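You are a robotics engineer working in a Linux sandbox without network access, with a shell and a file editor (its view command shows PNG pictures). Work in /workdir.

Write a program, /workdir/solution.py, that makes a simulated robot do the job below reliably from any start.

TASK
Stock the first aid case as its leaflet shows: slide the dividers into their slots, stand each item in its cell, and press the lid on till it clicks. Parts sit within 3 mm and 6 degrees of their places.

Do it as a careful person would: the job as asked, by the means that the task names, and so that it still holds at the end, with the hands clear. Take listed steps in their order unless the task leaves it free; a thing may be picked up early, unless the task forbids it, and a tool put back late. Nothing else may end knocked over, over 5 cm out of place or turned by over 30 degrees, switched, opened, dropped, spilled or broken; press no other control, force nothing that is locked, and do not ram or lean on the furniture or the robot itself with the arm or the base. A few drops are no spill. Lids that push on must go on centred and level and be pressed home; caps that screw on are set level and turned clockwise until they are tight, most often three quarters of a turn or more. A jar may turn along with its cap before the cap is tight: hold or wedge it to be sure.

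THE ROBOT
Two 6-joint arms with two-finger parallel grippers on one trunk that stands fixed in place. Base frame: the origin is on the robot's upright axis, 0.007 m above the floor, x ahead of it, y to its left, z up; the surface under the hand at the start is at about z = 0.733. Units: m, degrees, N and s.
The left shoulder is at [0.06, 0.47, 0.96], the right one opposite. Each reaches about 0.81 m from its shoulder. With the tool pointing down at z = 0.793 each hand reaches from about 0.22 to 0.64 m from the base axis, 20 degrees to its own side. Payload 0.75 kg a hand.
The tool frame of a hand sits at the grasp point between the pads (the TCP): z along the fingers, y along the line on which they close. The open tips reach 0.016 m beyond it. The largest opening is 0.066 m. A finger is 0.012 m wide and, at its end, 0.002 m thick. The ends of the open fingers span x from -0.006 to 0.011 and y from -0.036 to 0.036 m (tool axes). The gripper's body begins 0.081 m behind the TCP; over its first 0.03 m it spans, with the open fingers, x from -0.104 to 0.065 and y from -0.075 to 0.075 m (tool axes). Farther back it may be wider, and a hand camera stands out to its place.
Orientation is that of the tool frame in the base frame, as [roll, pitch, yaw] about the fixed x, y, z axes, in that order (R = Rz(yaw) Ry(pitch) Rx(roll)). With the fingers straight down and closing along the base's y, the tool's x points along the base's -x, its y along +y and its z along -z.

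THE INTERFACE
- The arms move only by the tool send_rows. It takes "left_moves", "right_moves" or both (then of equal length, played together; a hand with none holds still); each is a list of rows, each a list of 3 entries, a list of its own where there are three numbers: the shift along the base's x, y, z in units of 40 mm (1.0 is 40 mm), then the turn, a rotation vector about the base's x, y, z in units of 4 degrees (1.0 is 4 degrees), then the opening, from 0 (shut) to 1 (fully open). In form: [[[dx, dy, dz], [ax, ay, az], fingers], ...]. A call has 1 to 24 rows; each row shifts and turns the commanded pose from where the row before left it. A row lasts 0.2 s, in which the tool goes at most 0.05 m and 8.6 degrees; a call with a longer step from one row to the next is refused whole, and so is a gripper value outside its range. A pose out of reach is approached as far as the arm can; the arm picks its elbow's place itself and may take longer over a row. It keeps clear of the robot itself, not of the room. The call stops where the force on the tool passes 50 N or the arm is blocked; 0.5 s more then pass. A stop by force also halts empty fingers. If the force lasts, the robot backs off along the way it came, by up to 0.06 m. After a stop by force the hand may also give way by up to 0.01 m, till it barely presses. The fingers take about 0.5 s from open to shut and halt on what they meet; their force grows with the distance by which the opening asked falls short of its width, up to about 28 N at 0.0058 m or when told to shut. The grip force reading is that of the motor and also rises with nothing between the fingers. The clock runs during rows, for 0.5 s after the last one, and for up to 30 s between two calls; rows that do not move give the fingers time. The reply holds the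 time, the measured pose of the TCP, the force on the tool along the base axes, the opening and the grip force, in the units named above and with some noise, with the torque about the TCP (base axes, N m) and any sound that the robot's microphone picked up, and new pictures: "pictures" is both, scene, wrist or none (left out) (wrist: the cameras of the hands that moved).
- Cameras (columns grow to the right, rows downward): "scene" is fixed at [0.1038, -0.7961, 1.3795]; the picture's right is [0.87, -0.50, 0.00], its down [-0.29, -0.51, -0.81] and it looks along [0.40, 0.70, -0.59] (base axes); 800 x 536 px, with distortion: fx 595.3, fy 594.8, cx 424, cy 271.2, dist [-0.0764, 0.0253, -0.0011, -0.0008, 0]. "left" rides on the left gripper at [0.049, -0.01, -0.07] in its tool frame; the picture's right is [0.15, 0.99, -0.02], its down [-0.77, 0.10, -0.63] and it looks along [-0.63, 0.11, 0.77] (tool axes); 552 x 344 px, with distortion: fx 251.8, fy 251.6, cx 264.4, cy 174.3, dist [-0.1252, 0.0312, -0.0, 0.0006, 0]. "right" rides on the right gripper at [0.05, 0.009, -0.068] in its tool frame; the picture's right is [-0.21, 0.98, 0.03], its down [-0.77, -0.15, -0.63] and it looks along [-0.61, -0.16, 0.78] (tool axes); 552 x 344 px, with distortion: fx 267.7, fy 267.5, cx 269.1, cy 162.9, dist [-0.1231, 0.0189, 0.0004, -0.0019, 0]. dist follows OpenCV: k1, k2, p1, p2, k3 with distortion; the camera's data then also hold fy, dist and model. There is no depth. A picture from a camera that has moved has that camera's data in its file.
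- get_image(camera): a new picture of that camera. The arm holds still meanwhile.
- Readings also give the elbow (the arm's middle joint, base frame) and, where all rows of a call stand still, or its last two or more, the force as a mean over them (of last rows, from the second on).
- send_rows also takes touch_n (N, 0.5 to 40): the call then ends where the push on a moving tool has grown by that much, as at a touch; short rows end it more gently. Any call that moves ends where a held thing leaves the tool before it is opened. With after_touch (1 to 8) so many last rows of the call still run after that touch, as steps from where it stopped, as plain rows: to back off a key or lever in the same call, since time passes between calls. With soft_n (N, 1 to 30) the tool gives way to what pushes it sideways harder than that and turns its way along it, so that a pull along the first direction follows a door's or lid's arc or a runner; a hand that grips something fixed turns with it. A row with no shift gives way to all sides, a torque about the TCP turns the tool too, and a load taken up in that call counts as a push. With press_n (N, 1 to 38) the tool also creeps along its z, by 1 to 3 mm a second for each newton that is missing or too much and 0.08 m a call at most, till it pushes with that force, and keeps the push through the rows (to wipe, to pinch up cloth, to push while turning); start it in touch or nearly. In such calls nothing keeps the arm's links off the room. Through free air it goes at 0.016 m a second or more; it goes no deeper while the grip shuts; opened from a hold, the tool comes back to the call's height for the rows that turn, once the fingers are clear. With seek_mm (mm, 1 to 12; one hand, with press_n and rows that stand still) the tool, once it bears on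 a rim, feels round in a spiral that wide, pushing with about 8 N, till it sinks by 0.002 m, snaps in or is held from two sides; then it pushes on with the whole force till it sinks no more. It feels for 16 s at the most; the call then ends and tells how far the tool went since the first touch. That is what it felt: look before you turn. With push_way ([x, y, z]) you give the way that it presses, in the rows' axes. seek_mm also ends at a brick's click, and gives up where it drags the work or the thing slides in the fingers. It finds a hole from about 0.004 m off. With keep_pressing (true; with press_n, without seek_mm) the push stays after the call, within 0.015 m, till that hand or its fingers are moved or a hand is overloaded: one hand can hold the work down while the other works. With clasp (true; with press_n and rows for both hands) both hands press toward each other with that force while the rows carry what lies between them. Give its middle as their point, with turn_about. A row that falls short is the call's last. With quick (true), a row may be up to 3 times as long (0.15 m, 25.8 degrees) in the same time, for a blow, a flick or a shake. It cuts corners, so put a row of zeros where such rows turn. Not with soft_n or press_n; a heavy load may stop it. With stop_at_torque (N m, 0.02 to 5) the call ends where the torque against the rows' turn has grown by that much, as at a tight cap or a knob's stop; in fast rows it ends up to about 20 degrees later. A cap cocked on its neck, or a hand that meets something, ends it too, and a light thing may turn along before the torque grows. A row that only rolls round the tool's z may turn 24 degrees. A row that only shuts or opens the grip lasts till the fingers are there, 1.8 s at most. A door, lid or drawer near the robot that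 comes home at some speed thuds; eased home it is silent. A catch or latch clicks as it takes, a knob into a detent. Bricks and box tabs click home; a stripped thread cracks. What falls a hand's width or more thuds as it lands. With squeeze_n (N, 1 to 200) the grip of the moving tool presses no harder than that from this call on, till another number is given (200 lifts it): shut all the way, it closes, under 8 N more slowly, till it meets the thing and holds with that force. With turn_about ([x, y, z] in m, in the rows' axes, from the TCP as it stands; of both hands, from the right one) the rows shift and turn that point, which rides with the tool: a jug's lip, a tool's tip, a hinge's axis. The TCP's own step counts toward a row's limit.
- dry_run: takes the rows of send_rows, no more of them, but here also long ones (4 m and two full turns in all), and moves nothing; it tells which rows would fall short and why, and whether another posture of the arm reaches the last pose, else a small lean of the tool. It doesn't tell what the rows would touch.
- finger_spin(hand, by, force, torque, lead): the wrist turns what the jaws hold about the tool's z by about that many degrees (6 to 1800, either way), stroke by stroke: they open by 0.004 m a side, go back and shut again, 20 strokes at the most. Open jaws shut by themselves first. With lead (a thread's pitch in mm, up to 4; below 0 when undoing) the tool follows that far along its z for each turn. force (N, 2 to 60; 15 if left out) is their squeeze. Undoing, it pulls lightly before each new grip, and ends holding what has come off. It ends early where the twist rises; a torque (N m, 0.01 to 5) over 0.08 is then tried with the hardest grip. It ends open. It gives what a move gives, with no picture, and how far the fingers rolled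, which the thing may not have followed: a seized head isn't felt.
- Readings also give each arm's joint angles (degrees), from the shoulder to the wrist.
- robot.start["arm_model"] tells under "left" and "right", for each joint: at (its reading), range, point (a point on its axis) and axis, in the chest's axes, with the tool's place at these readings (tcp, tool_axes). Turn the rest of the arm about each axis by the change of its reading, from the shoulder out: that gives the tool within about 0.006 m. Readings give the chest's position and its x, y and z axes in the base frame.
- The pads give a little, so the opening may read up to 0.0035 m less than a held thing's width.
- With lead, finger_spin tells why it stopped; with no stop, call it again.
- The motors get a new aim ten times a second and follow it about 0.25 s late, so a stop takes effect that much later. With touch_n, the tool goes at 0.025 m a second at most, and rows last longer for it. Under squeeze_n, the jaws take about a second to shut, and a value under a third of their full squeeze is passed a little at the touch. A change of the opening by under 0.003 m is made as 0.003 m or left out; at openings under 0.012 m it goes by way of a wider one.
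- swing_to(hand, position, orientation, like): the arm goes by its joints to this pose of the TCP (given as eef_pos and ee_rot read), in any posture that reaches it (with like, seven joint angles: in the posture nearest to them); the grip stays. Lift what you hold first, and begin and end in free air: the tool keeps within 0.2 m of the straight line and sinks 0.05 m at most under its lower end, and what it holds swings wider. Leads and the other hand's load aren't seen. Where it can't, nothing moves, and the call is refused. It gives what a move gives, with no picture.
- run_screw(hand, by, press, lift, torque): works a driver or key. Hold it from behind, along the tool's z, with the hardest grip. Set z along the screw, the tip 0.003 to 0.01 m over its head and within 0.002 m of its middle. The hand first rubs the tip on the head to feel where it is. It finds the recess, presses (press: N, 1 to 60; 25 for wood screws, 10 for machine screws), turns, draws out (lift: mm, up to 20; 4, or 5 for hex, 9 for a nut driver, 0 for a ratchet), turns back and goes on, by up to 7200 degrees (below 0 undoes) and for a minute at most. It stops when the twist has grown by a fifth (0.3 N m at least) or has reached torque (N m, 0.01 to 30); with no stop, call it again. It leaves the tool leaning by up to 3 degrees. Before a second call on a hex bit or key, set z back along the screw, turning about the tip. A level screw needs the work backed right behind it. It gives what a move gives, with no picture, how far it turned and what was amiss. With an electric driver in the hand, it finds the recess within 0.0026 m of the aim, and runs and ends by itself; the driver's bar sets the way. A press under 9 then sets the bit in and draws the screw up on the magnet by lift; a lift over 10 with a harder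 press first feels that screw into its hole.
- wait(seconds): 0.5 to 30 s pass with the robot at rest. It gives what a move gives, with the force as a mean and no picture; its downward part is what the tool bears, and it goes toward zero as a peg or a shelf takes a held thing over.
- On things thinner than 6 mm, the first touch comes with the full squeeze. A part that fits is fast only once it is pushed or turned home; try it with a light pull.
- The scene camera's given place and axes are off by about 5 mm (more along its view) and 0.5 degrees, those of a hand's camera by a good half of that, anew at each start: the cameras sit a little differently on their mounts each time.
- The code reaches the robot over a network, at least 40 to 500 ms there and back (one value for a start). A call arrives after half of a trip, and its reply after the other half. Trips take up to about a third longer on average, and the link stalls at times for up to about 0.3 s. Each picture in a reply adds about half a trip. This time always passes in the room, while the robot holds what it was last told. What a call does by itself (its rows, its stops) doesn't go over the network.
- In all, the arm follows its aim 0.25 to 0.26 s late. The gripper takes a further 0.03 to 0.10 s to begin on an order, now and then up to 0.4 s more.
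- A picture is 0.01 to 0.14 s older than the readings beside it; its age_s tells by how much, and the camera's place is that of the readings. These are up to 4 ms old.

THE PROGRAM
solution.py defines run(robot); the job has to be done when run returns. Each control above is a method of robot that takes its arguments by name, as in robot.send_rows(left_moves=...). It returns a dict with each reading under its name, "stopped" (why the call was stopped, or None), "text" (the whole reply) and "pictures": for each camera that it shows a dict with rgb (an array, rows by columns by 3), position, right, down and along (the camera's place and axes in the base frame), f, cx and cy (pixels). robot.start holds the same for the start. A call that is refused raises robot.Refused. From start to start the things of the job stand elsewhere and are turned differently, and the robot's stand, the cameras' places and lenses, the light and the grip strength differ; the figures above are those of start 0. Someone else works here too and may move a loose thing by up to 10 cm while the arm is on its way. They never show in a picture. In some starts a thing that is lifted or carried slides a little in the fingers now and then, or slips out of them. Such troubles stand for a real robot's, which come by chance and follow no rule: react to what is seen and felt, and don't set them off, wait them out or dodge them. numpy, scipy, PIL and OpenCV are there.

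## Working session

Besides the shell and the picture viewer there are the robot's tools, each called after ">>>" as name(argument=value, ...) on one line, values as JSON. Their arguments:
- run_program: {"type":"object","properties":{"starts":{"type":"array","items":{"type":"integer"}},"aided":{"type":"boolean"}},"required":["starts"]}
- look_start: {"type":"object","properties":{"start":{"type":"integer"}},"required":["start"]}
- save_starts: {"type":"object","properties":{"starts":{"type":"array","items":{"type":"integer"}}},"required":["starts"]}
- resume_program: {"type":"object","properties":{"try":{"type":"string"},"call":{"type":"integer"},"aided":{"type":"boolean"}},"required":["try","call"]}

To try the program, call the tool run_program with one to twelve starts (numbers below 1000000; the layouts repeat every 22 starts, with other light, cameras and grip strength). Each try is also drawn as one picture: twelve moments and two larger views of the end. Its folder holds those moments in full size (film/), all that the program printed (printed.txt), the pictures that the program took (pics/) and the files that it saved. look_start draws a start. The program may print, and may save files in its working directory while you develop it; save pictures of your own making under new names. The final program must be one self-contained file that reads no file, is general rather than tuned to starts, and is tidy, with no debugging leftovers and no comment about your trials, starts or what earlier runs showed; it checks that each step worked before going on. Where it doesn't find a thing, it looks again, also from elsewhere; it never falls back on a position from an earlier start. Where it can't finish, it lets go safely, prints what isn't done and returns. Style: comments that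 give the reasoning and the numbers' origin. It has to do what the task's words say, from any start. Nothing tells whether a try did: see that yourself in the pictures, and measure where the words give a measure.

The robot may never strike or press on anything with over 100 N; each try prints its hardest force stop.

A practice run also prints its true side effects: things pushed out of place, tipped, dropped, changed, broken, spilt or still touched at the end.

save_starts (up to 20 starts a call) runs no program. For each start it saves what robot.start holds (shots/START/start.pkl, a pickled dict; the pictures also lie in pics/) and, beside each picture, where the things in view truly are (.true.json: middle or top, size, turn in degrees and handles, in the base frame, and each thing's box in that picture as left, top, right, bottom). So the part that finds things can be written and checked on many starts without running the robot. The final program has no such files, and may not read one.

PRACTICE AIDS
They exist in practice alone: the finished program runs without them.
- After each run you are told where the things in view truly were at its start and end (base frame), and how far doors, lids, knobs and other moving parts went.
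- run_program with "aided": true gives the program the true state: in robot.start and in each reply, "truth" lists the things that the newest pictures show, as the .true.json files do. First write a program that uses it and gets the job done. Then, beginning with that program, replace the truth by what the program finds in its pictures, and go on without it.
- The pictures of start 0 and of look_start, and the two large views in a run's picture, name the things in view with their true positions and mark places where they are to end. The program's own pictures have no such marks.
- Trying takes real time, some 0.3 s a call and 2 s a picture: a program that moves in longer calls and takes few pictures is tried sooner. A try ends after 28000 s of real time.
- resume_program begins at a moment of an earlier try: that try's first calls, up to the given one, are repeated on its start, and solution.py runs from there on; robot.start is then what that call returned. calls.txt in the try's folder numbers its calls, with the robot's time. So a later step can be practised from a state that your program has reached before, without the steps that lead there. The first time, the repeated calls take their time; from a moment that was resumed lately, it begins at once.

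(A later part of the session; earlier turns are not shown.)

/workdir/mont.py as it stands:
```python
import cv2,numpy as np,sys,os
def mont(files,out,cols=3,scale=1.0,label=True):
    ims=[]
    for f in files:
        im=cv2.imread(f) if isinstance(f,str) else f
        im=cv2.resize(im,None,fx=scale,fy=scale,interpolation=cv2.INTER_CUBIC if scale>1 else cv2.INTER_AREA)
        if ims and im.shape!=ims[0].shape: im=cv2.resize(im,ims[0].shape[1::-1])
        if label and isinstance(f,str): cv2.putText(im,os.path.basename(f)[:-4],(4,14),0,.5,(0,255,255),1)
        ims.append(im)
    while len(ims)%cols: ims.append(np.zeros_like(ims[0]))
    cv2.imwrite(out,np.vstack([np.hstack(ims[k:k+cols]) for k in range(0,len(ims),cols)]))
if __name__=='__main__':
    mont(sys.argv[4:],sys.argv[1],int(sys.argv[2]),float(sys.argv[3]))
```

>>> run_program(starts=[4,5,6,7,8,9,10,11,12,13], aided=true)

```text
start 4: the program ran to its end; ended at 81 s after 33 calls; force stops 0; side effects: none; picture: runs/011_start4/film.png
truly, at the start (base frame, m): first aid case middle [0.492, 0.048, 0.764], turned -75.0 degrees; case divider middle [0.397, -0.181, 0.772], turned 87.0 degrees; case divider middle [0.369, -0.236, 0.772], turned -96.0 degrees; case divider middle [0.37, -0.272, 0.772], turned 71.0 degrees; case divider middle [0.363, -0.333, 0.772], turned 96.0 degrees; case divider middle [0.457, -0.173, 0.772], turned 80.0 degrees; case divider middle [0.452, -0.217, 0.772], turned 74.0 degrees; case divider middle [0.426, -0.272, 0.772], turned 68.0 degrees; case divider middle [0.417, -0.386, 0.772], turned 76.0 degrees; eye wash bottle middle [0.466, 0.287, 0.784], turned 102.0 degrees; burn gel jar middle [0.35, 0.239, 0.778], turned 106.0 degrees; bandage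 strip box middle [0.543, 0.254, 0.783], turned 86.0 degrees; gauze pad box middle [0.54, 0.354, 0.779], turned -75.0 degrees; elastic bandage middle [0.438, 0.432, 0.777]; exam glove box middle [0.519, 0.436, 0.781], turned 155.0 degrees; iodine bottle middle [0.469, 0.366, 0.785], turned 89.0 degrees
truly, at the end (base frame, m): first aid case middle [0.492, 0.048, 0.764], turned -75.0 degrees; case divider middle [0.397, -0.181, 0.772], turned 87.0 degrees; case divider middle [0.369, -0.236, 0.772], turned -96.0 degrees; case divider middle [0.37, -0.272, 0.772], turned 71.0 degrees; case divider middle [0.363, -0.333, 0.772], turned 96.0 degrees; case divider middle [0.457, -0.173, 0.772], turned 80.0 degrees; case divider middle [0.452, -0.217, 0.772], turned 74.0 degrees; case divider middle [0.426, -0.272, 0.772], turned 68.0 degrees; case divider middle [0.417, -0.386, 0.772], turned 76.0 degrees; eye wash bottle middle [0.466, 0.287, 0.784], turned 102.0 degrees; burn gel jar middle [0.35, 0.239, 0.778], turned 106.0 degrees; bandage strip box middle [0.543, 0.254, 0.783], turned 86.0 degrees; gauze pad box middle [0.54, 0.354, 0.779], turned -75.0 degrees; elastic bandage middle [0.438, 0.432, 0.777]; exam glove box middle [0.519, 0.436, 0.781], turned 155.0 degrees; iodine bottle middle [0.469, 0.366, 0.785], turned 89.0 degrees
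[0.8  0.74 1.24 0.25 0.28 0.13]

start 5: the program ran to its end; ended at 88 s after 33 calls; force stops 0; side effects: none; picture: runs/011_start5/film.png
truly, at the start (base frame, m): first aid case middle [0.589, -0.019, 0.76], turned -103.0 degrees; case divider middle [0.376, -0.16, 0.768], turned 73.0 degrees; case divider middle [0.361, -0.253, 0.768], turned 67.0 degrees; case divider middle [0.327, -0.321, 0.768], turned 62.0 degrees; case divider middle [0.311, -0.34, 0.768], turned 66.0 degrees; case divider middle [0.454, -0.193, 0.768], turned 63.0 degrees; case divider middle [0.408, -0.237, 0.768], turned 87.0 degrees; case divider middle [0.417, -0.303, 0.768], turned 78.0 degrees; case divider middle [0.375, -0.369, 0.768], turned 80.0 degrees; eye wash bottle middle [0.527, 0.411, 0.78], turned 34.0 degrees; burn gel jar middle [0.516, 0.359, 0.774], turned -78.0 degrees; bandage strip box middle [0.57, 0.213, 0.779], turned 81.0 degrees; gauze pad box middle [0.662, 0.381, 0.775], turned 77.0 degrees; elastic bandage middle [0.488, 0.25, 0.773]; exam glove box middle [0.663, 0.299, 0.777], turned -18.0 degrees; iodine bottle middle [0.594, 0.437, 0.781], turned -174.0 degrees
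truly, at the end (base frame, m): first aid case middle [0.589, -0.019, 0.76], turned -103.0 degrees; case divider middle [0.376, -0.16, 0.768], turned 73.0 degrees; case divider middle [0.361, -0.253, 0.768], turned 67.0 degrees; case divider middle [0.327, -0.321, 0.768], turned 62.0 degrees; case divider middle [0.311, -0.34, 0.768], turned 66.0 degrees; case divider middle [0.454, -0.193, 0.768], turned 63.0 degrees; case divider middle [0.408, -0.237, 0.768], turned 87.0 degrees; case divider middle [0.417, -0.303, 0.768], turned 78.0 degrees; case divider middle [0.375, -0.369, 0.768], turned 80.0 degrees; eye wash bottle middle [0.527, 0.411, 0.78], turned 34.0 degrees; burn gel jar middle [0.516, 0.359, 0.774], turned -78.0 degrees; bandage strip box middle [0.57, 0.213, 0.779], turned 81.0 degrees; gauze pad box middle [0.662, 0.381, 0.775], turned 77.0 degrees; elastic bandage middle [0.488, 0.25, 0.773]; exam glove box middle [0.663, 0.299, 0.777], turned -18.0 degrees; iodine bottle middle [0.594, 0.437, 0.781], turned -174.0 degrees
[1.41 0.92 1.97 0.2  0.31 0.16]

start 6: the program ran to its end; ended at 96 s after 33 calls; force stops 0; side effects: none; picture: runs/011_start6/film.png
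truly, at the start (base frame, m): first aid case middle [0.481, 0.113, 0.76], turned -85.0 degrees; case divider middle [0.287, -0.081, 0.768], turned 71.0 degrees; case divider middle [0.282, -0.163, 0.768], turned 89.0 degrees; case divider middle [0.281, -0.243, 0.768], turned 98.0 degrees; case divider middle [0.28, -0.291, 0.768], turned 89.0 degrees; case divider middle [0.343, -0.122, 0.768], turned 88.0 degrees; case divider middle [0.327, -0.149, 0.768], turned 83.0 degrees; case divider middle [0.354, -0.242, 0.768], turned 91.0 degrees; case divider middle [0.345, -0.279, 0.768], turned 98.0 degrees; eye wash bottle middle [0.311, 0.333, 0.78], turned 130.0 degrees; burn gel jar middle [0.402, 0.531, 0.774], turned 97.0 degrees; bandage strip box middle [0.416, 0.316, 0.779], turned 78.0 degrees; gauze pad box middle [0.478, 0.524, 0.775], turned -95.0 degrees; elastic bandage middle [0.328, 0.416, 0.774]; exam glove box middle [0.478, 0.402, 0.777], turned -177.0 degrees; iodine bottle middle [0.337, 0.528, 0.781], turned -128.0 degrees
truly, at the end (base frame, m): first aid case middle [0.481, 0.113, 0.76], turned -85.0 degrees; case divider middle [0.287, -0.081, 0.768], turned 71.0 degrees; case divider middle [0.282, -0.163, 0.768], turned 89.0 degrees; case divider middle [0.281, -0.243, 0.768], turned 98.0 degrees; case divider middle [0.28, -0.291, 0.768], turned 89.0 degrees; case divider middle [0.343, -0.122, 0.768], turned 88.0 degrees; case divider middle [0.327, -0.149, 0.768], turned 83.0 degrees; case divider middle [0.354, -0.242, 0.768], turned 91.0 degrees; case divider middle [0.345, -0.279, 0.768], turned 98.0 degrees; eye wash bottle middle [0.311, 0.333, 0.78], turned 130.0 degrees; burn gel jar middle [0.402, 0.531, 0.774], turned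 97.0 degrees; bandage strip box middle [0.416, 0.316, 0.779], turned 78.0 degrees; gauze pad box middle [0.478, 0.524, 0.775], turned -95.0 degrees; elastic bandage middle [0.328, 0.416, 0.774]; exam glove box middle [0.478, 0.402, 0.777], turned -177.0 degrees; iodine bottle middle [0.337, 0.528, 0.781], turned -128.0 degrees
[0.97 0.98 1.74 0.21 0.27 0.17]

start 7: the program ran to its end; ended at 86 s after 33 calls; force stops 0; side effects: none; picture: runs/011_start7/film.png
truly, at the start (base frame, m): first aid case middle [0.487, 0.11, 0.757], turned -78.0 degrees; case divider middle [0.34, -0.137, 0.765], turned 98.0 degrees; case divider middle [0.349, -0.2, 0.765], turned 98.0 degrees; case divider middle [0.366, -0.248, 0.765], turned 110.0 degrees; case divider middle [0.363, -0.35, 0.765], turned 80.0 degrees; case divider middle [0.412, -0.116, 0.765], turned 92.0 degrees; case divider middle [0.419, -0.173, 0.765], turned -90.0 degrees; case divider middle [0.422, -0.263, 0.765], turned 96.0 degrees; case divider middle [0.442, -0.302, 0.765], turned -87.0 degrees; eye wash bottle middle [0.294, 0.307, 0.777], turned 8.0 degrees; burn gel jar middle [0.276, 0.503, 0.771], turned 50.0 degrees; bandage strip box middle [0.48, 0.311, 0.776], turned 105.0 degrees; gauze pad box middle [0.461, 0.381, 0.772], turned -157.0 degrees; elastic bandage middle [0.303, 0.398, 0.77]; exam glove box middle [0.45, 0.499, 0.774], turned 61.0 degrees; iodine bottle middle [0.357, 0.515, 0.778], turned -106.0 degrees
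truly, at the end (base frame, m): first aid case middle [0.487, 0.11, 0.757], turned -78.0 degrees; case divider middle [0.34, -0.137, 0.765], turned 98.0 degrees; case divider middle [0.349, -0.2, 0.765], turned 98.0 degrees; case divider middle [0.366, -0.248, 0.765], turned 110.0 degrees; case divider middle [0.363, -0.35, 0.765], turned 80.0 degrees; case divider middle [0.412, -0.116, 0.765], turned 92.0 degrees; case divider middle [0.422, -0.263, 0.765], turned 96.0 degrees; case divider middle [0.442, -0.302, 0.765], turned -87.0 degrees; eye wash bottle middle [0.294, 0.307, 0.777], turned 8.0 degrees; burn gel jar middle [0.276, 0.503, 0.771], turned 50.0 degrees; bandage strip box middle [0.48, 0.311, 0.776], turned 105.0 degrees; gauze pad box middle [0.461, 0.381, 0.772], turned -157.0 degrees; elastic bandage middle [0.303, 0.398, 0.77]; exam glove box middle [0.45, 0.499, 0.774], turned 61.0 degrees; iodine bottle middle [0.357, 0.515, 0.778], turned -106.0 degrees; cotton ball jar middle [0.388, 0.324, 0.771], turned 56.0 degrees
[1.01 1.44 2.31 0.21 0.3  0.17]

start 8: the program ran to its end; ended at 101 s after 33 calls; force stops 0; side effects: none; picture: runs/011_start8/film.png
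truly, at the start (base frame, m): first aid case middle [0.535, -0.004, 0.76], turned -99.0 degrees; case divider middle [0.342, -0.148, 0.767], turned 73.0 degrees; case divider middle [0.31, -0.232, 0.767], turned 87.0 degrees; case divider middle [0.297, -0.268, 0.767], turned 71.0 degrees; case divider middle [0.279, -0.34, 0.767], turned 73.0 degrees; case divider middle [0.401, -0.178, 0.767], turned 73.0 degrees; case divider middle [0.377, -0.211, 0.767], turned 91.0 degrees; case divider middle [0.376, -0.291, 0.767], turned 78.0 degrees; case divider middle [0.345, -0.37, 0.767], turned 71.0 degrees; eye wash bottle middle [0.495, 0.322, 0.779], turned -68.0 degrees; burn gel jar middle [0.572, 0.334, 0.773], turned -15.0 degrees; bandage strip box middle [0.522, 0.228, 0.778], turned 82.0 degrees; gauze pad box middle [0.638, 0.297, 0.774], turned 174.0 degrees; elastic bandage middle [0.505, 0.412, 0.773]; exam glove box middle [0.649, 0.386, 0.776], turned 89.0 degrees; iodine bottle middle [0.556, 0.275, 0.78], turned -50.0 degrees
truly, at the end (base frame, m): first aid case middle [0.535, -0.004, 0.76], turned -99.0 degrees; case divider middle [0.342, -0.148, 0.767], turned 73.0 degrees; case divider middle [0.31, -0.232, 0.767], turned 87.0 degrees; case divider middle [0.297, -0.268, 0.767], turned 71.0 degrees; case divider middle [0.279, -0.34, 0.767], turned 73.0 degrees; case divider middle [0.401, -0.178, 0.767], turned 73.0 degrees; case divider middle [0.377, -0.211, 0.767], turned 91.0 degrees; case divider middle [0.376, -0.291, 0.767], turned 78.0 degrees; case divider middle [0.345, -0.37, 0.767], turned 71.0 degrees; eye wash bottle middle [0.495, 0.322, 0.779], turned -68.0 degrees; burn gel jar middle [0.572, 0.334, 0.773], turned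 -15.0 degrees; bandage strip box middle [0.522, 0.228, 0.778], turned 82.0 degrees; gauze pad box middle [0.638, 0.297, 0.774], turned 174.0 degrees; elastic bandage middle [0.505, 0.412, 0.773]; exam glove box middle [0.649, 0.386, 0.776], turned 89.0 degrees; iodine bottle middle [0.556, 0.275, 0.78], turned -50.0 degrees
[0.53 0.99 1.36 0.2  0.23 0.17]

start 9: the program ran to its end; ended at 89 s after 33 calls; force stops 0; side effects: none; picture: runs/011_start9/film.png
truly, at the start (base frame, m): first aid case middle [0.557, -0.07, 0.765], turned -104.0 degrees; case divider middle [0.405, -0.236, 0.772], turned 75.0 degrees; case divider middle [0.348, -0.321, 0.772], turned 70.0 degrees; case divider middle [0.341, -0.349, 0.772], turned 68.0 degrees; case divider middle [0.303, -0.414, 0.772], turned 61.0 degrees; case divider middle [0.456, -0.293, 0.772], turned 72.0 degrees; case divider middle [0.402, -0.336, 0.772], turned 44.0 degrees; case divider middle [0.404, -0.379, 0.772], turned 59.0 degrees; case divider middle [0.38, -0.429, 0.772], turned 43.0 degrees; eye wash bottle middle [0.458, 0.302, 0.784], turned 55.0 degrees; burn gel jar middle [0.445, 0.247, 0.778], turned -148.0 degrees; bandage strip box middle [0.505, 0.123, 0.783], turned 70.0 degrees; gauze pad box middle [0.606, 0.223, 0.779], turned 157.0 degrees; elastic bandage middle [0.405, 0.17, 0.777]; exam glove box middle [0.599, 0.307, 0.781], turned 82.0 degrees; iodine bottle middle [0.485, 0.172, 0.785], turned -43.0 degrees
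truly, at the end (base frame, m): first aid case middle [0.557, -0.07, 0.765], turned -104.0 degrees; case divider middle [0.405, -0.236, 0.772], turned 75.0 degrees; case divider middle [0.348, -0.321, 0.772], turned 70.0 degrees; case divider middle [0.341, -0.349, 0.772], turned 68.0 degrees; case divider middle [0.303, -0.414, 0.772], turned 61.0 degrees; case divider middle [0.456, -0.293, 0.772], turned 72.0 degrees; case divider middle [0.402, -0.336, 0.772], turned 44.0 degrees; case divider middle [0.404, -0.379, 0.772], turned 59.0 degrees; case divider middle [0.38, -0.429, 0.772], turned 43.0 degrees; eye wash bottle middle [0.458, 0.302, 0.784], turned 55.0 degrees; burn gel jar middle [0.445, 0.247, 0.778], turned -148.0 degrees; bandage strip box middle [0.505, 0.123, 0.783], turned 70.0 degrees; gauze pad box middle [0.606, 0.223, 0.779], turned 157.0 degrees; elastic bandage middle [0.405, 0.17, 0.777]; exam glove box middle [0.599, 0.307, 0.781], turned 82.0 degrees; iodine bottle middle [0.485, 0.172, 0.785], turned -43.0 degrees
[0.99 1.04 2.53 0.22 0.29 0.17]

start 10: the program ran to its end; ended at 84 s after 33 calls; force stops 0; side effects: none; picture: runs/011_start10/film.png
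truly, at the start (base frame, m): first aid case middle [0.452, -0.003, 0.753], turned -101.0 degrees; case divider middle [0.285, -0.203, 0.76], turned 90.0 degrees; case divider middle [0.277, -0.279, 0.76], turned 84.0 degrees; case divider middle [0.274, -0.325, 0.76], turned 66.0 degrees; case divider middle [0.281, -0.389, 0.76], turned 99.0 degrees; case divider middle [0.354, -0.2, 0.76], turned 79.0 degrees; case divider middle [0.339, -0.268, 0.76], turned 91.0 degrees; case divider middle [0.342, -0.327, 0.76], turned 71.0 degrees; case divider middle [0.33, -0.414, 0.76], turned 84.0 degrees; eye wash bottle middle [0.408, 0.336, 0.772], turned 128.0 degrees; burn gel jar middle [0.317, 0.433, 0.766], turned 68.0 degrees; bandage strip box middle [0.397, 0.229, 0.771], turned 74.0 degrees; gauze pad box middle [0.491, 0.417, 0.767], turned -32.0 degrees; elastic bandage middle [0.331, 0.233, 0.765]; exam glove box middle [0.584, 0.322, 0.765], turned 78.0 degrees; iodine bottle middle [0.322, 0.358, 0.773], turned -131.0 degrees
truly, at the end (base frame, m): first aid case middle [0.452, -0.003, 0.753], turned -101.0 degrees; case divider middle [0.285, -0.203, 0.76], turned 90.0 degrees; case divider middle [0.277, -0.279, 0.76], turned 84.0 degrees; case divider middle [0.274, -0.325, 0.76], turned 66.0 degrees; case divider middle [0.281, -0.389, 0.76], turned 99.0 degrees; case divider middle [0.354, -0.2, 0.76], turned 79.0 degrees; case divider middle [0.339, -0.268, 0.76], turned 91.0 degrees; case divider middle [0.342, -0.327, 0.76], turned 71.0 degrees; case divider middle [0.33, -0.414, 0.76], turned 84.0 degrees; eye wash bottle middle [0.408, 0.336, 0.772], turned 128.0 degrees; burn gel jar middle [0.317, 0.433, 0.766], turned 68.0 degrees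; bandage strip box middle [0.397, 0.229, 0.771], turned 74.0 degrees; gauze pad box middle [0.491, 0.417, 0.767], turned -32.0 degrees; elastic bandage middle [0.331, 0.233, 0.765]; exam glove box middle [0.584, 0.322, 0.765], turned 78.0 degrees; iodine bottle middle [0.322, 0.358, 0.773], turned -131.0 degrees
[0.97 0.97 1.65 0.23 0.27 0.17]

start 11: the program ran to its end; ended at 79 s after 33 calls; force stops 0; side effects: none; picture: runs/011_start11/film.png
truly, at the start (base frame, m): first aid case middle [0.499, 0.023, 0.761], turned -94.0 degrees; case divider middle [0.305, -0.15, 0.768], turned 66.0 degrees; case divider middle [0.304, -0.202, 0.768], turned 86.0 degrees; case divider middle [0.268, -0.311, 0.768], turned 98.0 degrees; case divider middle [0.271, -0.351, 0.768], turned 81.0 degrees; case divider middle [0.353, -0.183, 0.768], turned 89.0 degrees; case divider middle [0.34, -0.251, 0.768], turned 97.0 degrees; case divider middle [0.349, -0.299, 0.768], turned 81.0 degrees; case divider middle [0.339, -0.345, 0.768], turned 89.0 degrees; eye wash bottle middle [0.492, 0.35, 0.781], turned -111.0 degrees; burn gel jar middle [0.421, 0.432, 0.775], turned -96.0 degrees; bandage strip box middle [0.543, 0.236, 0.78], turned 75.0 degrees; gauze pad box middle [0.554, 0.318, 0.776], turned 169.0 degrees; elastic bandage middle [0.393, 0.263, 0.774]; exam glove box middle [0.559, 0.394, 0.778], turned -88.0 degrees; iodine bottle middle [0.481, 0.411, 0.782], turned -114.0 degrees
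truly, at the end (base frame, m): first aid case middle [0.499, 0.023, 0.761], turned -94.0 degrees; case divider middle [0.305, -0.15, 0.768], turned 66.0 degrees; case divider middle [0.304, -0.202, 0.768], turned 86.0 degrees; case divider middle [0.268, -0.311, 0.768], turned 98.0 degrees; case divider middle [0.271, -0.351, 0.768], turned 81.0 degrees; case divider middle [0.353, -0.183, 0.768], turned 89.0 degrees; case divider middle [0.34, -0.251, 0.768], turned 97.0 degrees; case divider middle [0.349, -0.299, 0.768], turned 81.0 degrees; case divider middle [0.339, -0.345, 0.768], turned 89.0 degrees; eye wash bottle middle [0.492, 0.35, 0.781], turned -111.0 degrees; burn gel jar middle [0.421, 0.432, 0.775], turned -96.0 degrees; bandage strip box middle [0.543, 0.236, 0.78], turned 75.0 degrees; gauze pad box middle [0.554, 0.318, 0.776], turned 169.0 degrees; elastic bandage middle [0.393, 0.263, 0.774]; exam glove box middle [0.559, 0.394, 0.778], turned -88.0 degrees; iodine bottle middle [0.481, 0.411, 0.782], turned -114.0 degrees
[1.27 1.23 2.1  0.23 0.26 0.14]

start 12: the program ran to its end; ended at 90 s after 33 calls; force stops 0; side effects: none; picture: runs/011_start12/film.png
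truly, at the start (base frame, m): first aid case middle [0.533, 0.135, 0.767], turned -82.0 degrees; case divider middle [0.4, -0.086, 0.775], turned 91.0 degrees; case divider middle [0.4, -0.137, 0.775], turned 93.0 degrees; case divider middle [0.395, -0.205, 0.775], turned 96.0 degrees; case divider middle [0.393, -0.263, 0.775], turned 99.0 degrees; case divider middle [0.454, -0.073, 0.775], turned 87.0 degrees; case divider middle [0.477, -0.157, 0.775], turned 92.0 degrees; case divider middle [0.474, -0.237, 0.775], turned 72.0 degrees; case divider middle [0.456, -0.297, 0.775], turned 83.0 degrees; eye wash bottle middle [0.434, 0.376, 0.787], turned -127.0 degrees; burn gel jar middle [0.465, 0.523, 0.781], turned 114.0 degrees; bandage strip box middle [0.543, 0.363, 0.786], turned -102.0 degrees; gauze pad box middle [0.529, 0.544, 0.782], turned 144.0 degrees; elastic bandage middle [0.368, 0.33, 0.781]; exam glove box middle [0.526, 0.43, 0.784], turned 102.0 degrees; iodine bottle middle [0.433, 0.478, 0.788], turned 38.0 degrees
truly, at the end (base frame, m): first aid case middle [0.533, 0.135, 0.767], turned -82.0 degrees; case divider middle [0.4, -0.086, 0.775], turned 91.0 degrees; case divider middle [0.4, -0.137, 0.775], turned 93.0 degrees; case divider middle [0.395, -0.205, 0.775], turned 96.0 degrees; case divider middle [0.454, -0.073, 0.775], turned 87.0 degrees; case divider middle [0.477, -0.157, 0.775], turned 92.0 degrees; case divider middle [0.474, -0.237, 0.775], turned 72.0 degrees; case divider middle [0.456, -0.297, 0.775], turned 83.0 degrees; eye wash bottle middle [0.434, 0.376, 0.787], turned -127.0 degrees; burn gel jar middle [0.465, 0.523, 0.781], turned 114.0 degrees; bandage strip box middle [0.543, 0.363, 0.786],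 turned -102.0 degrees; gauze pad box middle [0.529, 0.544, 0.782], turned 144.0 degrees; elastic bandage middle [0.368, 0.33, 0.781]; exam glove box middle [0.526, 0.43, 0.784], turned 102.0 degrees; iodine bottle middle [0.433, 0.478, 0.788], turned 38.0 degrees; cotton ball jar middle [0.38, 0.538, 0.781], turned 38.0 degrees
[0.77 0.84 2.02 0.22 0.27 0.16]

start 13: the program ran to its end; ended at 82 s after 33 calls; force stops 0; side effects: none; picture: runs/011_start13/film.png
truly, at the start (base frame, m): first aid case middle [0.492, 0.231, 0.758], turned -68.0 degrees; case divider middle [0.379, -0.034, 0.765], turned 112.0 degrees; case divider middle [0.363, -0.071, 0.765], turned 103.0 degrees; case divider middle [0.372, -0.132, 0.765], turned 95.0 degrees; case divider middle [0.407, -0.194, 0.765], turned 79.0 degrees; case divider middle [0.425, -0.004, 0.765], turned 88.0 degrees; case divider middle [0.449, -0.093, 0.765], turned 101.0 degrees; case divider middle [0.464, -0.154, 0.765], turned 111.0 degrees; case divider middle [0.454, -0.228, 0.765], turned -90.0 degrees; eye wash bottle middle [0.279, 0.474, 0.777], turned -136.0 degrees; burn gel jar middle [0.262, 0.57, 0.771], turned -137.0 degrees; bandage strip box middle [0.403, 0.398, 0.776], turned 104.0 degrees; gauze pad box middle [0.437, 0.487, 0.772], turned 8.0 degrees; elastic bandage middle [0.371, 0.471, 0.771]; exam glove box middle [0.424, 0.604, 0.774], turned 95.0 degrees; iodine bottle middle [0.33, 0.578, 0.778], turned 101.0 degrees
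truly, at the end (base frame, m): first aid case middle [0.492, 0.231, 0.758], turned -68.0 degrees; case divider middle [0.379, -0.034, 0.765], turned 112.0 degrees; case divider middle [0.363, -0.071, 0.765], turned 103.0 degrees; case divider middle [0.372, -0.132, 0.765], turned 95.0 degrees; case divider middle [0.407, -0.194, 0.765], turned 79.0 degrees; case divider middle [0.425, -0.004, 0.765], turned 88.0 degrees; case divider middle [0.449, -0.093, 0.765], turned 101.0 degrees; case divider middle [0.464, -0.154, 0.765], turned 111.0 degrees; case divider middle [0.454, -0.228, 0.765], turned -90.0 degrees; eye wash bottle middle [0.279, 0.474, 0.777], turned -136.0 degrees; burn gel jar middle [0.262, 0.57, 0.771], turned -137.0 degrees; bandage strip box middle [0.403, 0.398, 0.776], turned 104.0 degrees; gauze pad box middle [0.437, 0.487, 0.772], turned 8.0 degrees; elastic bandage middle [0.371, 0.471, 0.771]; exam glove box middle [0.424, 0.604, 0.774], turned 95.0 degrees; iodine bottle middle [0.33, 0.578, 0.778], turned 101.0 degrees
[0.87 1.03 1.97 0.19 0.28 0.18]
```

>>> run_program(starts=[14,15,16,17,18,19,20,21,22], aided=true)

```text
start 14: the program ran to its end; ended at 98 s after 33 calls; force stops 0; side effects: none; picture: runs/012_start14/film.png
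truly, at the start (base frame, m): first aid case middle [0.557, 0.079, 0.761], turned -120.0 degrees; case divider middle [0.329, -0.103, 0.768], turned 67.0 degrees; case divider middle [0.306, -0.174, 0.768], turned 76.0 degrees; case divider middle [0.291, -0.227, 0.768], turned 81.0 degrees; case divider middle [0.269, -0.307, 0.768], turned 70.0 degrees; case divider middle [0.38, -0.142, 0.768], turned 63.0 degrees; case divider middle [0.37, -0.163, 0.768], turned 55.0 degrees; case divider middle [0.372, -0.228, 0.768], turned 80.0 degrees; case divider middle [0.346, -0.325, 0.768], turned 73.0 degrees; eye wash bottle middle [0.539, 0.433, 0.78], turned 51.0 degrees; burn gel jar middle [0.525, 0.358, 0.774], turned 124.0 degrees; bandage strip box middle [0.521, 0.304, 0.779], turned -92.0 degrees; gauze pad box middle [0.606, 0.371, 0.775], turned 169.0 degrees; elastic bandage middle [0.445, 0.315, 0.773]; exam glove box middle [0.626, 0.457, 0.777], turned -135.0 degrees; iodine bottle middle [0.458, 0.47, 0.781], turned -27.0 degrees
truly, at the end (base frame, m): first aid case middle [0.557, 0.079, 0.761], turned -120.0 degrees; case divider middle [0.329, -0.103, 0.768], turned 67.0 degrees; case divider middle [0.306, -0.174, 0.768], turned 76.0 degrees; case divider middle [0.291, -0.227, 0.768], turned 81.0 degrees; case divider middle [0.269, -0.307, 0.768], turned 70.0 degrees; case divider middle [0.38, -0.142, 0.768], turned 63.0 degrees; case divider middle [0.37, -0.163, 0.768], turned 55.0 degrees; case divider middle [0.372, -0.228, 0.768], turned 80.0 degrees; case divider middle [0.346, -0.325, 0.768], turned 73.0 degrees; eye wash bottle middle [0.539, 0.433, 0.78], turned 51.0 degrees; burn gel jar middle [0.525, 0.358, 0.774], turned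 124.0 degrees; bandage strip box middle [0.521, 0.304, 0.779], turned -92.0 degrees; gauze pad box middle [0.606, 0.371, 0.775], turned 169.0 degrees; elastic bandage middle [0.445, 0.315, 0.773]; exam glove box middle [0.626, 0.457, 0.777], turned -135.0 degrees; iodine bottle middle [0.458, 0.47, 0.781], turned -27.0 degrees
[0.96 1.02 1.66 0.22 0.21 0.17]

start 15: the program ran to its end; ended at 87 s after 33 calls; force stops 0; side effects: none; picture: runs/012_start15/film.png
truly, at the start (base frame, m): first aid case middle [0.506, 0.132, 0.765], turned -84.0 degrees; case divider middle [0.377, -0.146, 0.773], turned 110.0 degrees; case divider middle [0.386, -0.188, 0.773], turned -56.0 degrees; case divider middle [0.407, -0.26, 0.773], turned 111.0 degrees; case divider middle [0.441, -0.312, 0.773], turned 122.0 degrees; case divider middle [0.436, -0.142, 0.773], turned 111.0 degrees; case divider middle [0.465, -0.206, 0.773], turned 112.0 degrees; case divider middle [0.475, -0.23, 0.773], turned 105.0 degrees; case divider middle [0.501, -0.327, 0.773], turned 93.0 degrees; eye wash bottle middle [0.24, 0.392, 0.785], turned -23.0 degrees; burn gel jar middle [0.32, 0.499, 0.779], turned 2.0 degrees; bandage strip box middle [0.43, 0.314, 0.784], turned 98.0 degrees; gauze pad box middle [0.397, 0.522, 0.78], turned 78.0 degrees; elastic bandage middle [0.265, 0.291, 0.778]; exam glove box middle [0.417, 0.426, 0.782], turned -68.0 degrees; iodine bottle middle [0.327, 0.356, 0.786], turned 68.0 degrees
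truly, at the end (base frame, m): first aid case middle [0.506, 0.132, 0.765], turned -84.0 degrees; case divider middle [0.377, -0.146, 0.773], turned 110.0 degrees; case divider middle [0.386, -0.188, 0.773], turned -56.0 degrees; case divider middle [0.407, -0.26, 0.773], turned 111.0 degrees; case divider middle [0.441, -0.312, 0.773], turned 122.0 degrees; case divider middle [0.436, -0.142, 0.773], turned 111.0 degrees; case divider middle [0.465, -0.206, 0.773], turned 112.0 degrees; case divider middle [0.475, -0.23, 0.773], turned 105.0 degrees; case divider middle [0.501, -0.327, 0.773], turned 93.0 degrees; eye wash bottle middle [0.24, 0.392, 0.785], turned -23.0 degrees; burn gel jar middle [0.32, 0.499, 0.779], turned 2.0 degrees; bandage strip box middle [0.43, 0.314, 0.784], turned 98.0 degrees; gauze pad box middle [0.397, 0.522, 0.78], turned 78.0 degrees; elastic bandage middle [0.265, 0.291, 0.778]; exam glove box middle [0.417, 0.426, 0.782], turned -68.0 degrees; iodine bottle middle [0.327, 0.356, 0.786], turned 68.0 degrees
[1.01 0.77 1.84 0.25 0.28 0.2 ]

start 16: the program ran to its end; ended at 87 s after 33 calls; force stops 0; side effects: none; picture: runs/012_start16/film.png
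truly, at the start (base frame, m): first aid case middle [0.459, 0.116, 0.752], turned -80.0 degrees; case divider middle [0.368, -0.126, 0.759], turned 91.0 degrees; case divider middle [0.388, -0.233, 0.759], turned 109.0 degrees; case divider middle [0.399, -0.276, 0.759], turned 102.0 degrees; case divider middle [0.399, -0.323, 0.759], turned 108.0 degrees; case divider middle [0.437, -0.111, 0.759], turned 101.0 degrees; case divider middle [0.457, -0.219, 0.759], turned 91.0 degrees; case divider middle [0.459, -0.287, 0.759], turned 98.0 degrees; case divider middle [0.47, -0.339, 0.759], turned 101.0 degrees; eye wash bottle middle [0.361, 0.332, 0.771], turned 136.0 degrees; burn gel jar middle [0.256, 0.437, 0.765], turned -120.0 degrees; bandage strip box middle [0.445, 0.333, 0.77], turned -18.0 degrees; gauze pad box middle [0.406, 0.466, 0.766], turned 99.0 degrees; elastic bandage middle [0.345, 0.422, 0.764]; exam glove box middle [0.423, 0.393, 0.768], turned -168.0 degrees; iodine bottle middle [0.298, 0.363, 0.772], turned 55.0 degrees
truly, at the end (base frame, m): first aid case middle [0.459, 0.116, 0.752], turned -80.0 degrees; case divider middle [0.368, -0.126, 0.759], turned 91.0 degrees; case divider middle [0.388, -0.233, 0.759], turned 109.0 degrees; case divider middle [0.399, -0.276, 0.759], turned 102.0 degrees; case divider middle [0.399, -0.323, 0.759], turned 108.0 degrees; case divider middle [0.437, -0.111, 0.759], turned 101.0 degrees; case divider middle [0.457, -0.219, 0.759], turned 91.0 degrees; case divider middle [0.459, -0.287, 0.759], turned 98.0 degrees; case divider middle [0.47, -0.339, 0.759], turned 101.0 degrees; eye wash bottle middle [0.361, 0.332, 0.771], turned 136.0 degrees; burn gel jar middle [0.256, 0.437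, 0.765], turned -120.0 degrees; bandage strip box middle [0.445, 0.333, 0.77], turned -18.0 degrees; gauze pad box middle [0.406, 0.466, 0.766], turned 99.0 degrees; elastic bandage middle [0.345, 0.422, 0.764]; exam glove box middle [0.423, 0.393, 0.768], turned -168.0 degrees; iodine bottle middle [0.298, 0.363, 0.772], turned 55.0 degrees
[0.86 0.88 1.53 0.19 0.28 0.17]

start 17: the program ran to its end; ended at 88 s after 33 calls; force stops 0; side effects: none; picture: runs/012_start17/film.png
truly, at the start (base frame, m): first aid case middle [0.539, -0.001, 0.753], turned -96.0 degrees; case divider middle [0.404, -0.168, 0.761], turned 74.0 degrees; case divider middle [0.35, -0.241, 0.761], turned 74.0 degrees; case divider middle [0.342, -0.272, 0.761], turned 56.0 degrees; case divider middle [0.304, -0.369, 0.761], turned 63.0 degrees; case divider middle [0.451, -0.202, 0.761], turned 66.0 degrees; case divider middle [0.413, -0.273, 0.761], turned 71.0 degrees; case divider middle [0.399, -0.319, 0.761], turned 66.0 degrees; case divider middle [0.37, -0.366, 0.761], turned 67.0 degrees; eye wash bottle middle [0.434, 0.297, 0.773], turned -100.0 degrees; burn gel jar middle [0.534, 0.242, 0.767], turned 105.0 degrees; bandage strip box middle [0.589, 0.212, 0.772], turned 94.0 degrees; gauze pad box middle [0.595, 0.278, 0.768], turned -28.0 degrees; elastic bandage middle [0.516, 0.318, 0.767]; exam glove box middle [0.598, 0.367, 0.77], turned -135.0 degrees; iodine bottle middle [0.442, 0.388, 0.774], turned 49.0 degrees
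truly, at the end (base frame, m): first aid case middle [0.539, -0.001, 0.753], turned -96.0 degrees; case divider middle [0.404, -0.168, 0.761], turned 74.0 degrees; case divider middle [0.35, -0.241, 0.761], turned 74.0 degrees; case divider middle [0.342, -0.272, 0.761], turned 56.0 degrees; case divider middle [0.304, -0.369, 0.761], turned 63.0 degrees; case divider middle [0.451, -0.202, 0.761], turned 66.0 degrees; case divider middle [0.413, -0.273, 0.761], turned 71.0 degrees; case divider middle [0.399, -0.319, 0.761], turned 66.0 degrees; case divider middle [0.37, -0.366, 0.761], turned 67.0 degrees; eye wash bottle middle [0.434, 0.297, 0.773], turned -100.0 degrees; burn gel jar middle [0.534, 0.242, 0.767], turned 105.0 degrees; bandage strip box middle [0.589, 0.212, 0.772], turned 94.0 degrees; gauze pad box middle [0.595, 0.278, 0.768], turned -28.0 degrees; elastic bandage middle [0.516, 0.318, 0.767]; exam glove box middle [0.598, 0.367, 0.77], turned -135.0 degrees; iodine bottle middle [0.442, 0.388, 0.774], turned 49.0 degrees
[1.1  0.9  1.64 0.19 0.28 0.14]

start 18: the program ran to its end; ended at 89 s after 33 calls; force stops 0; side effects: none; picture: runs/012_start18/film.png
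truly, at the start (base frame, m): first aid case middle [0.498, 0.106, 0.767], turned -62.0 degrees; case divider middle [0.379, -0.151, 0.775], turned 102.0 degrees; case divider middle [0.403, -0.209, 0.775], turned 129.0 degrees; case divider middle [0.427, -0.291, 0.775], turned 111.0 degrees; case divider middle [0.444, -0.333, 0.775], turned 117.0 degrees; case divider middle [0.452, -0.155, 0.775], turned 119.0 degrees; case divider middle [0.459, -0.232, 0.775], turned 103.0 degrees; case divider middle [0.463, -0.258, 0.775], turned 98.0 degrees; case divider middle [0.524, -0.339, 0.775], turned 111.0 degrees; eye wash bottle middle [0.292, 0.314, 0.787], turned -23.0 degrees; burn gel jar middle [0.342, 0.498, 0.781], turned -1.0 degrees; bandage strip box middle [0.462, 0.318, 0.786], turned 46.0 degrees; gauze pad box middle [0.416, 0.51, 0.782], turned -106.0 degrees; elastic bandage middle [0.296, 0.469, 0.78]; exam glove box middle [0.441, 0.404, 0.784], turned 110.0 degrees; iodine bottle middle [0.347, 0.422, 0.788], turned -82.0 degrees
truly, at the end (base frame, m): first aid case middle [0.498, 0.106, 0.767], turned -62.0 degrees; case divider middle [0.379, -0.151, 0.775], turned 102.0 degrees; case divider middle [0.427, -0.291, 0.775], turned 111.0 degrees; case divider middle [0.444, -0.333, 0.775], turned 117.0 degrees; case divider middle [0.459, -0.232, 0.775], turned 103.0 degrees; case divider middle [0.463, -0.258, 0.775], turned 98.0 degrees; case divider middle [0.524, -0.339, 0.775], turned 111.0 degrees; eye wash bottle middle [0.292, 0.314, 0.787], turned -23.0 degrees; burn gel jar middle [0.342, 0.498, 0.781], turned -1.0 degrees; bandage strip box middle [0.462, 0.318, 0.786], turned 46.0 degrees; gauze pad box middle [0.416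, 0.51, 0.782], turned -106.0 degrees; elastic bandage middle [0.296, 0.469, 0.78]; exam glove box middle [0.441, 0.404, 0.784], turned 110.0 degrees; iodine bottle middle [0.347, 0.422, 0.788], turned -82.0 degrees; cotton ball jar middle [0.28, 0.373, 0.781], turned 136.0 degrees; cold spray can middle [0.367, 0.37, 0.789], turned -179.0 degrees
[1.39 1.18 2.71 0.23 0.31 0.19]

start 19: the program ran to its end; ended at 83 s after 33 calls; force stops 0; side effects: none; picture: runs/012_start19/film.png
truly, at the start (base frame, m): first aid case middle [0.494, 0.007, 0.752], turned -103.0 degrees; case divider middle [0.327, -0.185, 0.76], turned 82.0 degrees; case divider middle [0.304, -0.275, 0.76], turned 80.0 degrees; case divider middle [0.281, -0.335, 0.76], turned -93.0 degrees; case divider middle [0.28, -0.402, 0.76], turned 89.0 degrees; case divider middle [0.381, -0.224, 0.76], turned 92.0 degrees; case divider middle [0.379, -0.262, 0.76], turned 70.0 degrees; case divider middle [0.358, -0.319, 0.76], turned 103.0 degrees; case divider middle [0.368, -0.377, 0.76], turned 64.0 degrees; eye wash bottle middle [0.516, 0.419, 0.772], turned -37.0 degrees; burn gel jar middle [0.488, 0.332, 0.766], turned -74.0 degrees; bandage strip box middle [0.558, 0.193, 0.771], turned 82.0 degrees; gauze pad box middle [0.577, 0.266, 0.767], turned 62.0 degrees; elastic bandage middle [0.446, 0.415, 0.765]; exam glove box middle [0.599, 0.414, 0.769], turned -21.0 degrees; iodine bottle middle [0.508, 0.268, 0.773], turned -35.0 degrees
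truly, at the end (base frame, m): first aid case middle [0.494, 0.007, 0.752], turned -103.0 degrees; case divider middle [0.327, -0.185, 0.76], turned 82.0 degrees; case divider middle [0.304, -0.275, 0.76], turned 80.0 degrees; case divider middle [0.281, -0.335, 0.76], turned -93.0 degrees; case divider middle [0.28, -0.402, 0.76], turned 89.0 degrees; case divider middle [0.381, -0.224, 0.76], turned 92.0 degrees; case divider middle [0.379, -0.262, 0.76], turned 70.0 degrees; case divider middle [0.358, -0.319, 0.76], turned 103.0 degrees; case divider middle [0.368, -0.377, 0.76], turned 64.0 degrees; eye wash bottle middle [0.516, 0.419, 0.772], turned -37.0 degrees; burn gel jar middle [0.488, 0.332, 0.766], turned -74.0 degrees; bandage strip box middle [0.558, 0.193, 0.771], turned 82.0 degrees; gauze pad box middle [0.577, 0.266, 0.767], turned 62.0 degrees; elastic bandage middle [0.446, 0.415, 0.765]; exam glove box middle [0.599, 0.414, 0.769], turned -21.0 degrees; iodine bottle middle [0.508, 0.268, 0.773], turned -35.0 degrees
[0.79 0.53 1.39 0.21 0.27 0.16]

start 20: the program ran to its end; ended at 96 s after 33 calls; force stops 0; side effects: none; picture: runs/012_start20/film.png
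truly, at the start (base frame, m): first aid case middle [0.505, 0.036, 0.761], turned -103.0 degrees; case divider middle [0.34, -0.186, 0.769], turned 89.0 degrees; case divider middle [0.33, -0.206, 0.769], turned 91.0 degrees; case divider middle [0.313, -0.309, 0.769], turned 71.0 degrees; case divider middle [0.312, -0.327, 0.769], turned 74.0 degrees; case divider middle [0.408, -0.18, 0.769], turned 83.0 degrees; case divider middle [0.404, -0.247, 0.769], turned 83.0 degrees; case divider middle [0.409, -0.284, 0.769], turned 93.0 degrees; case divider middle [0.374, -0.381, 0.769], turned 66.0 degrees; eye wash bottle middle [0.451, 0.457, 0.781], turned -174.0 degrees; burn gel jar middle [0.367, 0.352, 0.775], turned -12.0 degrees; bandage strip box middle [0.509, 0.266, 0.78], turned 91.0 degrees; gauze pad box middle [0.51, 0.347, 0.776], turned 42.0 degrees; elastic bandage middle [0.422, 0.31, 0.774]; exam glove box middle [0.519, 0.446, 0.778], turned -93.0 degrees; iodine bottle middle [0.427, 0.371, 0.782], turned -175.0 degrees
truly, at the end (base frame, m): first aid case middle [0.505, 0.036, 0.761], turned -103.0 degrees; case divider middle [0.34, -0.186, 0.769], turned 89.0 degrees; case divider middle [0.33, -0.206, 0.769], turned 91.0 degrees; case divider middle [0.313, -0.309, 0.769], turned 71.0 degrees; case divider middle [0.312, -0.327, 0.769], turned 74.0 degrees; case divider middle [0.408, -0.18, 0.769], turned 83.0 degrees; case divider middle [0.404, -0.247, 0.769], turned 83.0 degrees; case divider middle [0.409, -0.284, 0.769], turned 93.0 degrees; case divider middle [0.374, -0.381, 0.769], turned 66.0 degrees; eye wash bottle middle [0.451, 0.457, 0.781], turned -174.0 degrees; burn gel jar middle [0.367, 0.352, 0.775], turned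 -12.0 degrees; bandage strip box middle [0.509, 0.266, 0.78], turned 91.0 degrees; gauze pad box middle [0.51, 0.347, 0.776], turned 42.0 degrees; elastic bandage middle [0.422, 0.31, 0.774]; exam glove box middle [0.519, 0.446, 0.778], turned -93.0 degrees; iodine bottle middle [0.427, 0.371, 0.782], turned -175.0 degrees
[0.95 0.88 1.86 0.21 0.25 0.13]

start 21: the program ran to its end; ended at 82 s after 33 calls; force stops 0; side effects: none; picture: runs/012_start21/film.png
truly, at the start (base frame, m): first aid case middle [0.478, 0.18, 0.764], turned -90.0 degrees; case divider middle [0.358, -0.052, 0.772], turned 97.0 degrees; case divider middle [0.381, -0.098, 0.772], turned -71.0 degrees; case divider middle [0.362, -0.164, 0.772], turned 83.0 degrees; case divider middle [0.383, -0.242, 0.772], turned -81.0 degrees; case divider middle [0.425, -0.043, 0.772], turned 98.0 degrees; case divider middle [0.434, -0.106, 0.772], turned 97.0 degrees; case divider middle [0.444, -0.18, 0.772], turned 107.0 degrees; case divider middle [0.453, -0.245, 0.772], turned 108.0 degrees; eye wash bottle middle [0.28, 0.399, 0.784], turned -25.0 degrees; burn gel jar middle [0.263, 0.456, 0.778], turned 57.0 degrees; bandage strip box middle [0.366, 0.36, 0.783], turned -82.0 degrees; gauze pad box middle [0.431, 0.562, 0.779], turned -135.0 degrees; elastic bandage middle [0.263, 0.519, 0.777]; exam glove box middle [0.447, 0.496, 0.781], turned -152.0 degrees; iodine bottle middle [0.371, 0.505, 0.785], turned -86.0 degrees
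truly, at the end (base frame, m): first aid case middle [0.478, 0.18, 0.764], turned -90.0 degrees; case divider middle [0.358, -0.052, 0.772], turned 97.0 degrees; case divider middle [0.381, -0.098, 0.772], turned -71.0 degrees; case divider middle [0.362, -0.164, 0.772], turned 83.0 degrees; case divider middle [0.383, -0.242, 0.772], turned -81.0 degrees; case divider middle [0.425, -0.043, 0.772], turned 98.0 degrees; case divider middle [0.434, -0.106, 0.772], turned 97.0 degrees; case divider middle [0.444, -0.18, 0.772], turned 107.0 degrees; case divider middle [0.453, -0.245, 0.772], turned 108.0 degrees; eye wash bottle middle [0.28, 0.399, 0.784], turned -25.0 degrees; burn gel jar middle [0.263, 0.456, 0.778], turned 57.0 degrees; bandage strip box middle [0.366, 0.36, 0.783], turned -82.0 degrees; gauze pad box middle [0.431, 0.562, 0.779], turned -135.0 degrees; elastic bandage middle [0.263, 0.519, 0.777]; exam glove box middle [0.447, 0.496, 0.781], turned -152.0 degrees; iodine bottle middle [0.371, 0.505, 0.785], turned -86.0 degrees
[1.11 0.96 1.65 0.23 0.24 0.18]

start 22: the program ran to its end; ended at 81 s after 33 calls; force stops 0; side effects: none; picture: runs/012_start22/film.png
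truly, at the start (base frame, m): first aid case middle [0.492, 0.014, 0.751], turned -85.0 degrees; case divider middle [0.328, -0.207, 0.759], turned -82.0 degrees; case divider middle [0.338, -0.269, 0.759], turned 93.0 degrees; case divider middle [0.34, -0.345, 0.759], turned 95.0 degrees; case divider middle [0.345, -0.409, 0.759], turned -87.0 degrees; case divider middle [0.397, -0.212, 0.759], turned 95.0 degrees; case divider middle [0.409, -0.285, 0.759], turned 99.0 degrees; case divider middle [0.382, -0.327, 0.759], turned 91.0 degrees; case divider middle [0.413, -0.404, 0.759], turned 95.0 degrees; eye wash bottle middle [0.325, 0.208, 0.77], turned -135.0 degrees; burn gel jar middle [0.336, 0.39, 0.764], turned 94.0 degrees; bandage strip box middle [0.482, 0.225, 0.769], turned -83.0 degrees; gauze pad box middle [0.456, 0.418, 0.765], turned -165.0 degrees; elastic bandage middle [0.407, 0.246, 0.764]; exam glove box middle [0.476, 0.319, 0.767], turned 62.0 degrees; iodine bottle middle [0.388, 0.347, 0.771], turned -101.0 degrees
truly, at the end (base frame, m): first aid case middle [0.492, 0.014, 0.751], turned -85.0 degrees; case divider middle [0.328, -0.207, 0.759], turned -82.0 degrees; case divider middle [0.338, -0.269, 0.759], turned 93.0 degrees; case divider middle [0.34, -0.345, 0.759], turned 95.0 degrees; case divider middle [0.345, -0.409, 0.759], turned -87.0 degrees; case divider middle [0.397, -0.212, 0.759], turned 95.0 degrees; case divider middle [0.409, -0.285, 0.759], turned 99.0 degrees; case divider middle [0.382, -0.327, 0.759], turned 91.0 degrees; case divider middle [0.413, -0.404, 0.759], turned 95.0 degrees; eye wash bottle middle [0.325, 0.208, 0.77], turned -135.0 degrees; burn gel jar middle [0.336, 0.39, 0.764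], turned 94.0 degrees; bandage strip box middle [0.482, 0.225, 0.769], turned -83.0 degrees; gauze pad box middle [0.456, 0.418, 0.765], turned -165.0 degrees; elastic bandage middle [0.407, 0.246, 0.764]; exam glove box middle [0.476, 0.319, 0.767], turned 62.0 degrees; iodine bottle middle [0.388, 0.347, 0.771], turned -101.0 degrees
[0.73 0.75 1.61 0.16 0.23 0.15]
```

```bash
cd /workdir && cat > data.py <<'E'
import pickle,glob
import numpy as np
def survey(n):
    return pickle.load(open(sorted(glob.glob(f'/workdir/runs/01[012]_start{n}/log.pkl'))[-1],'rb'))
E
python3 - <<'E'
from data import *
from mont import mont
ims=[]
for n in range(4,23):
    st,log,tr=survey(n)
    l=[l for l in log if l['tag']=='tray' and l['h']=='left'][2]; ims.append(l['r']['pictures']['left']['rgb'][20:260,130:450,::-1].copy())
mont(ims,'v/a.png',5,1)
E
```

```text
(no output)
```

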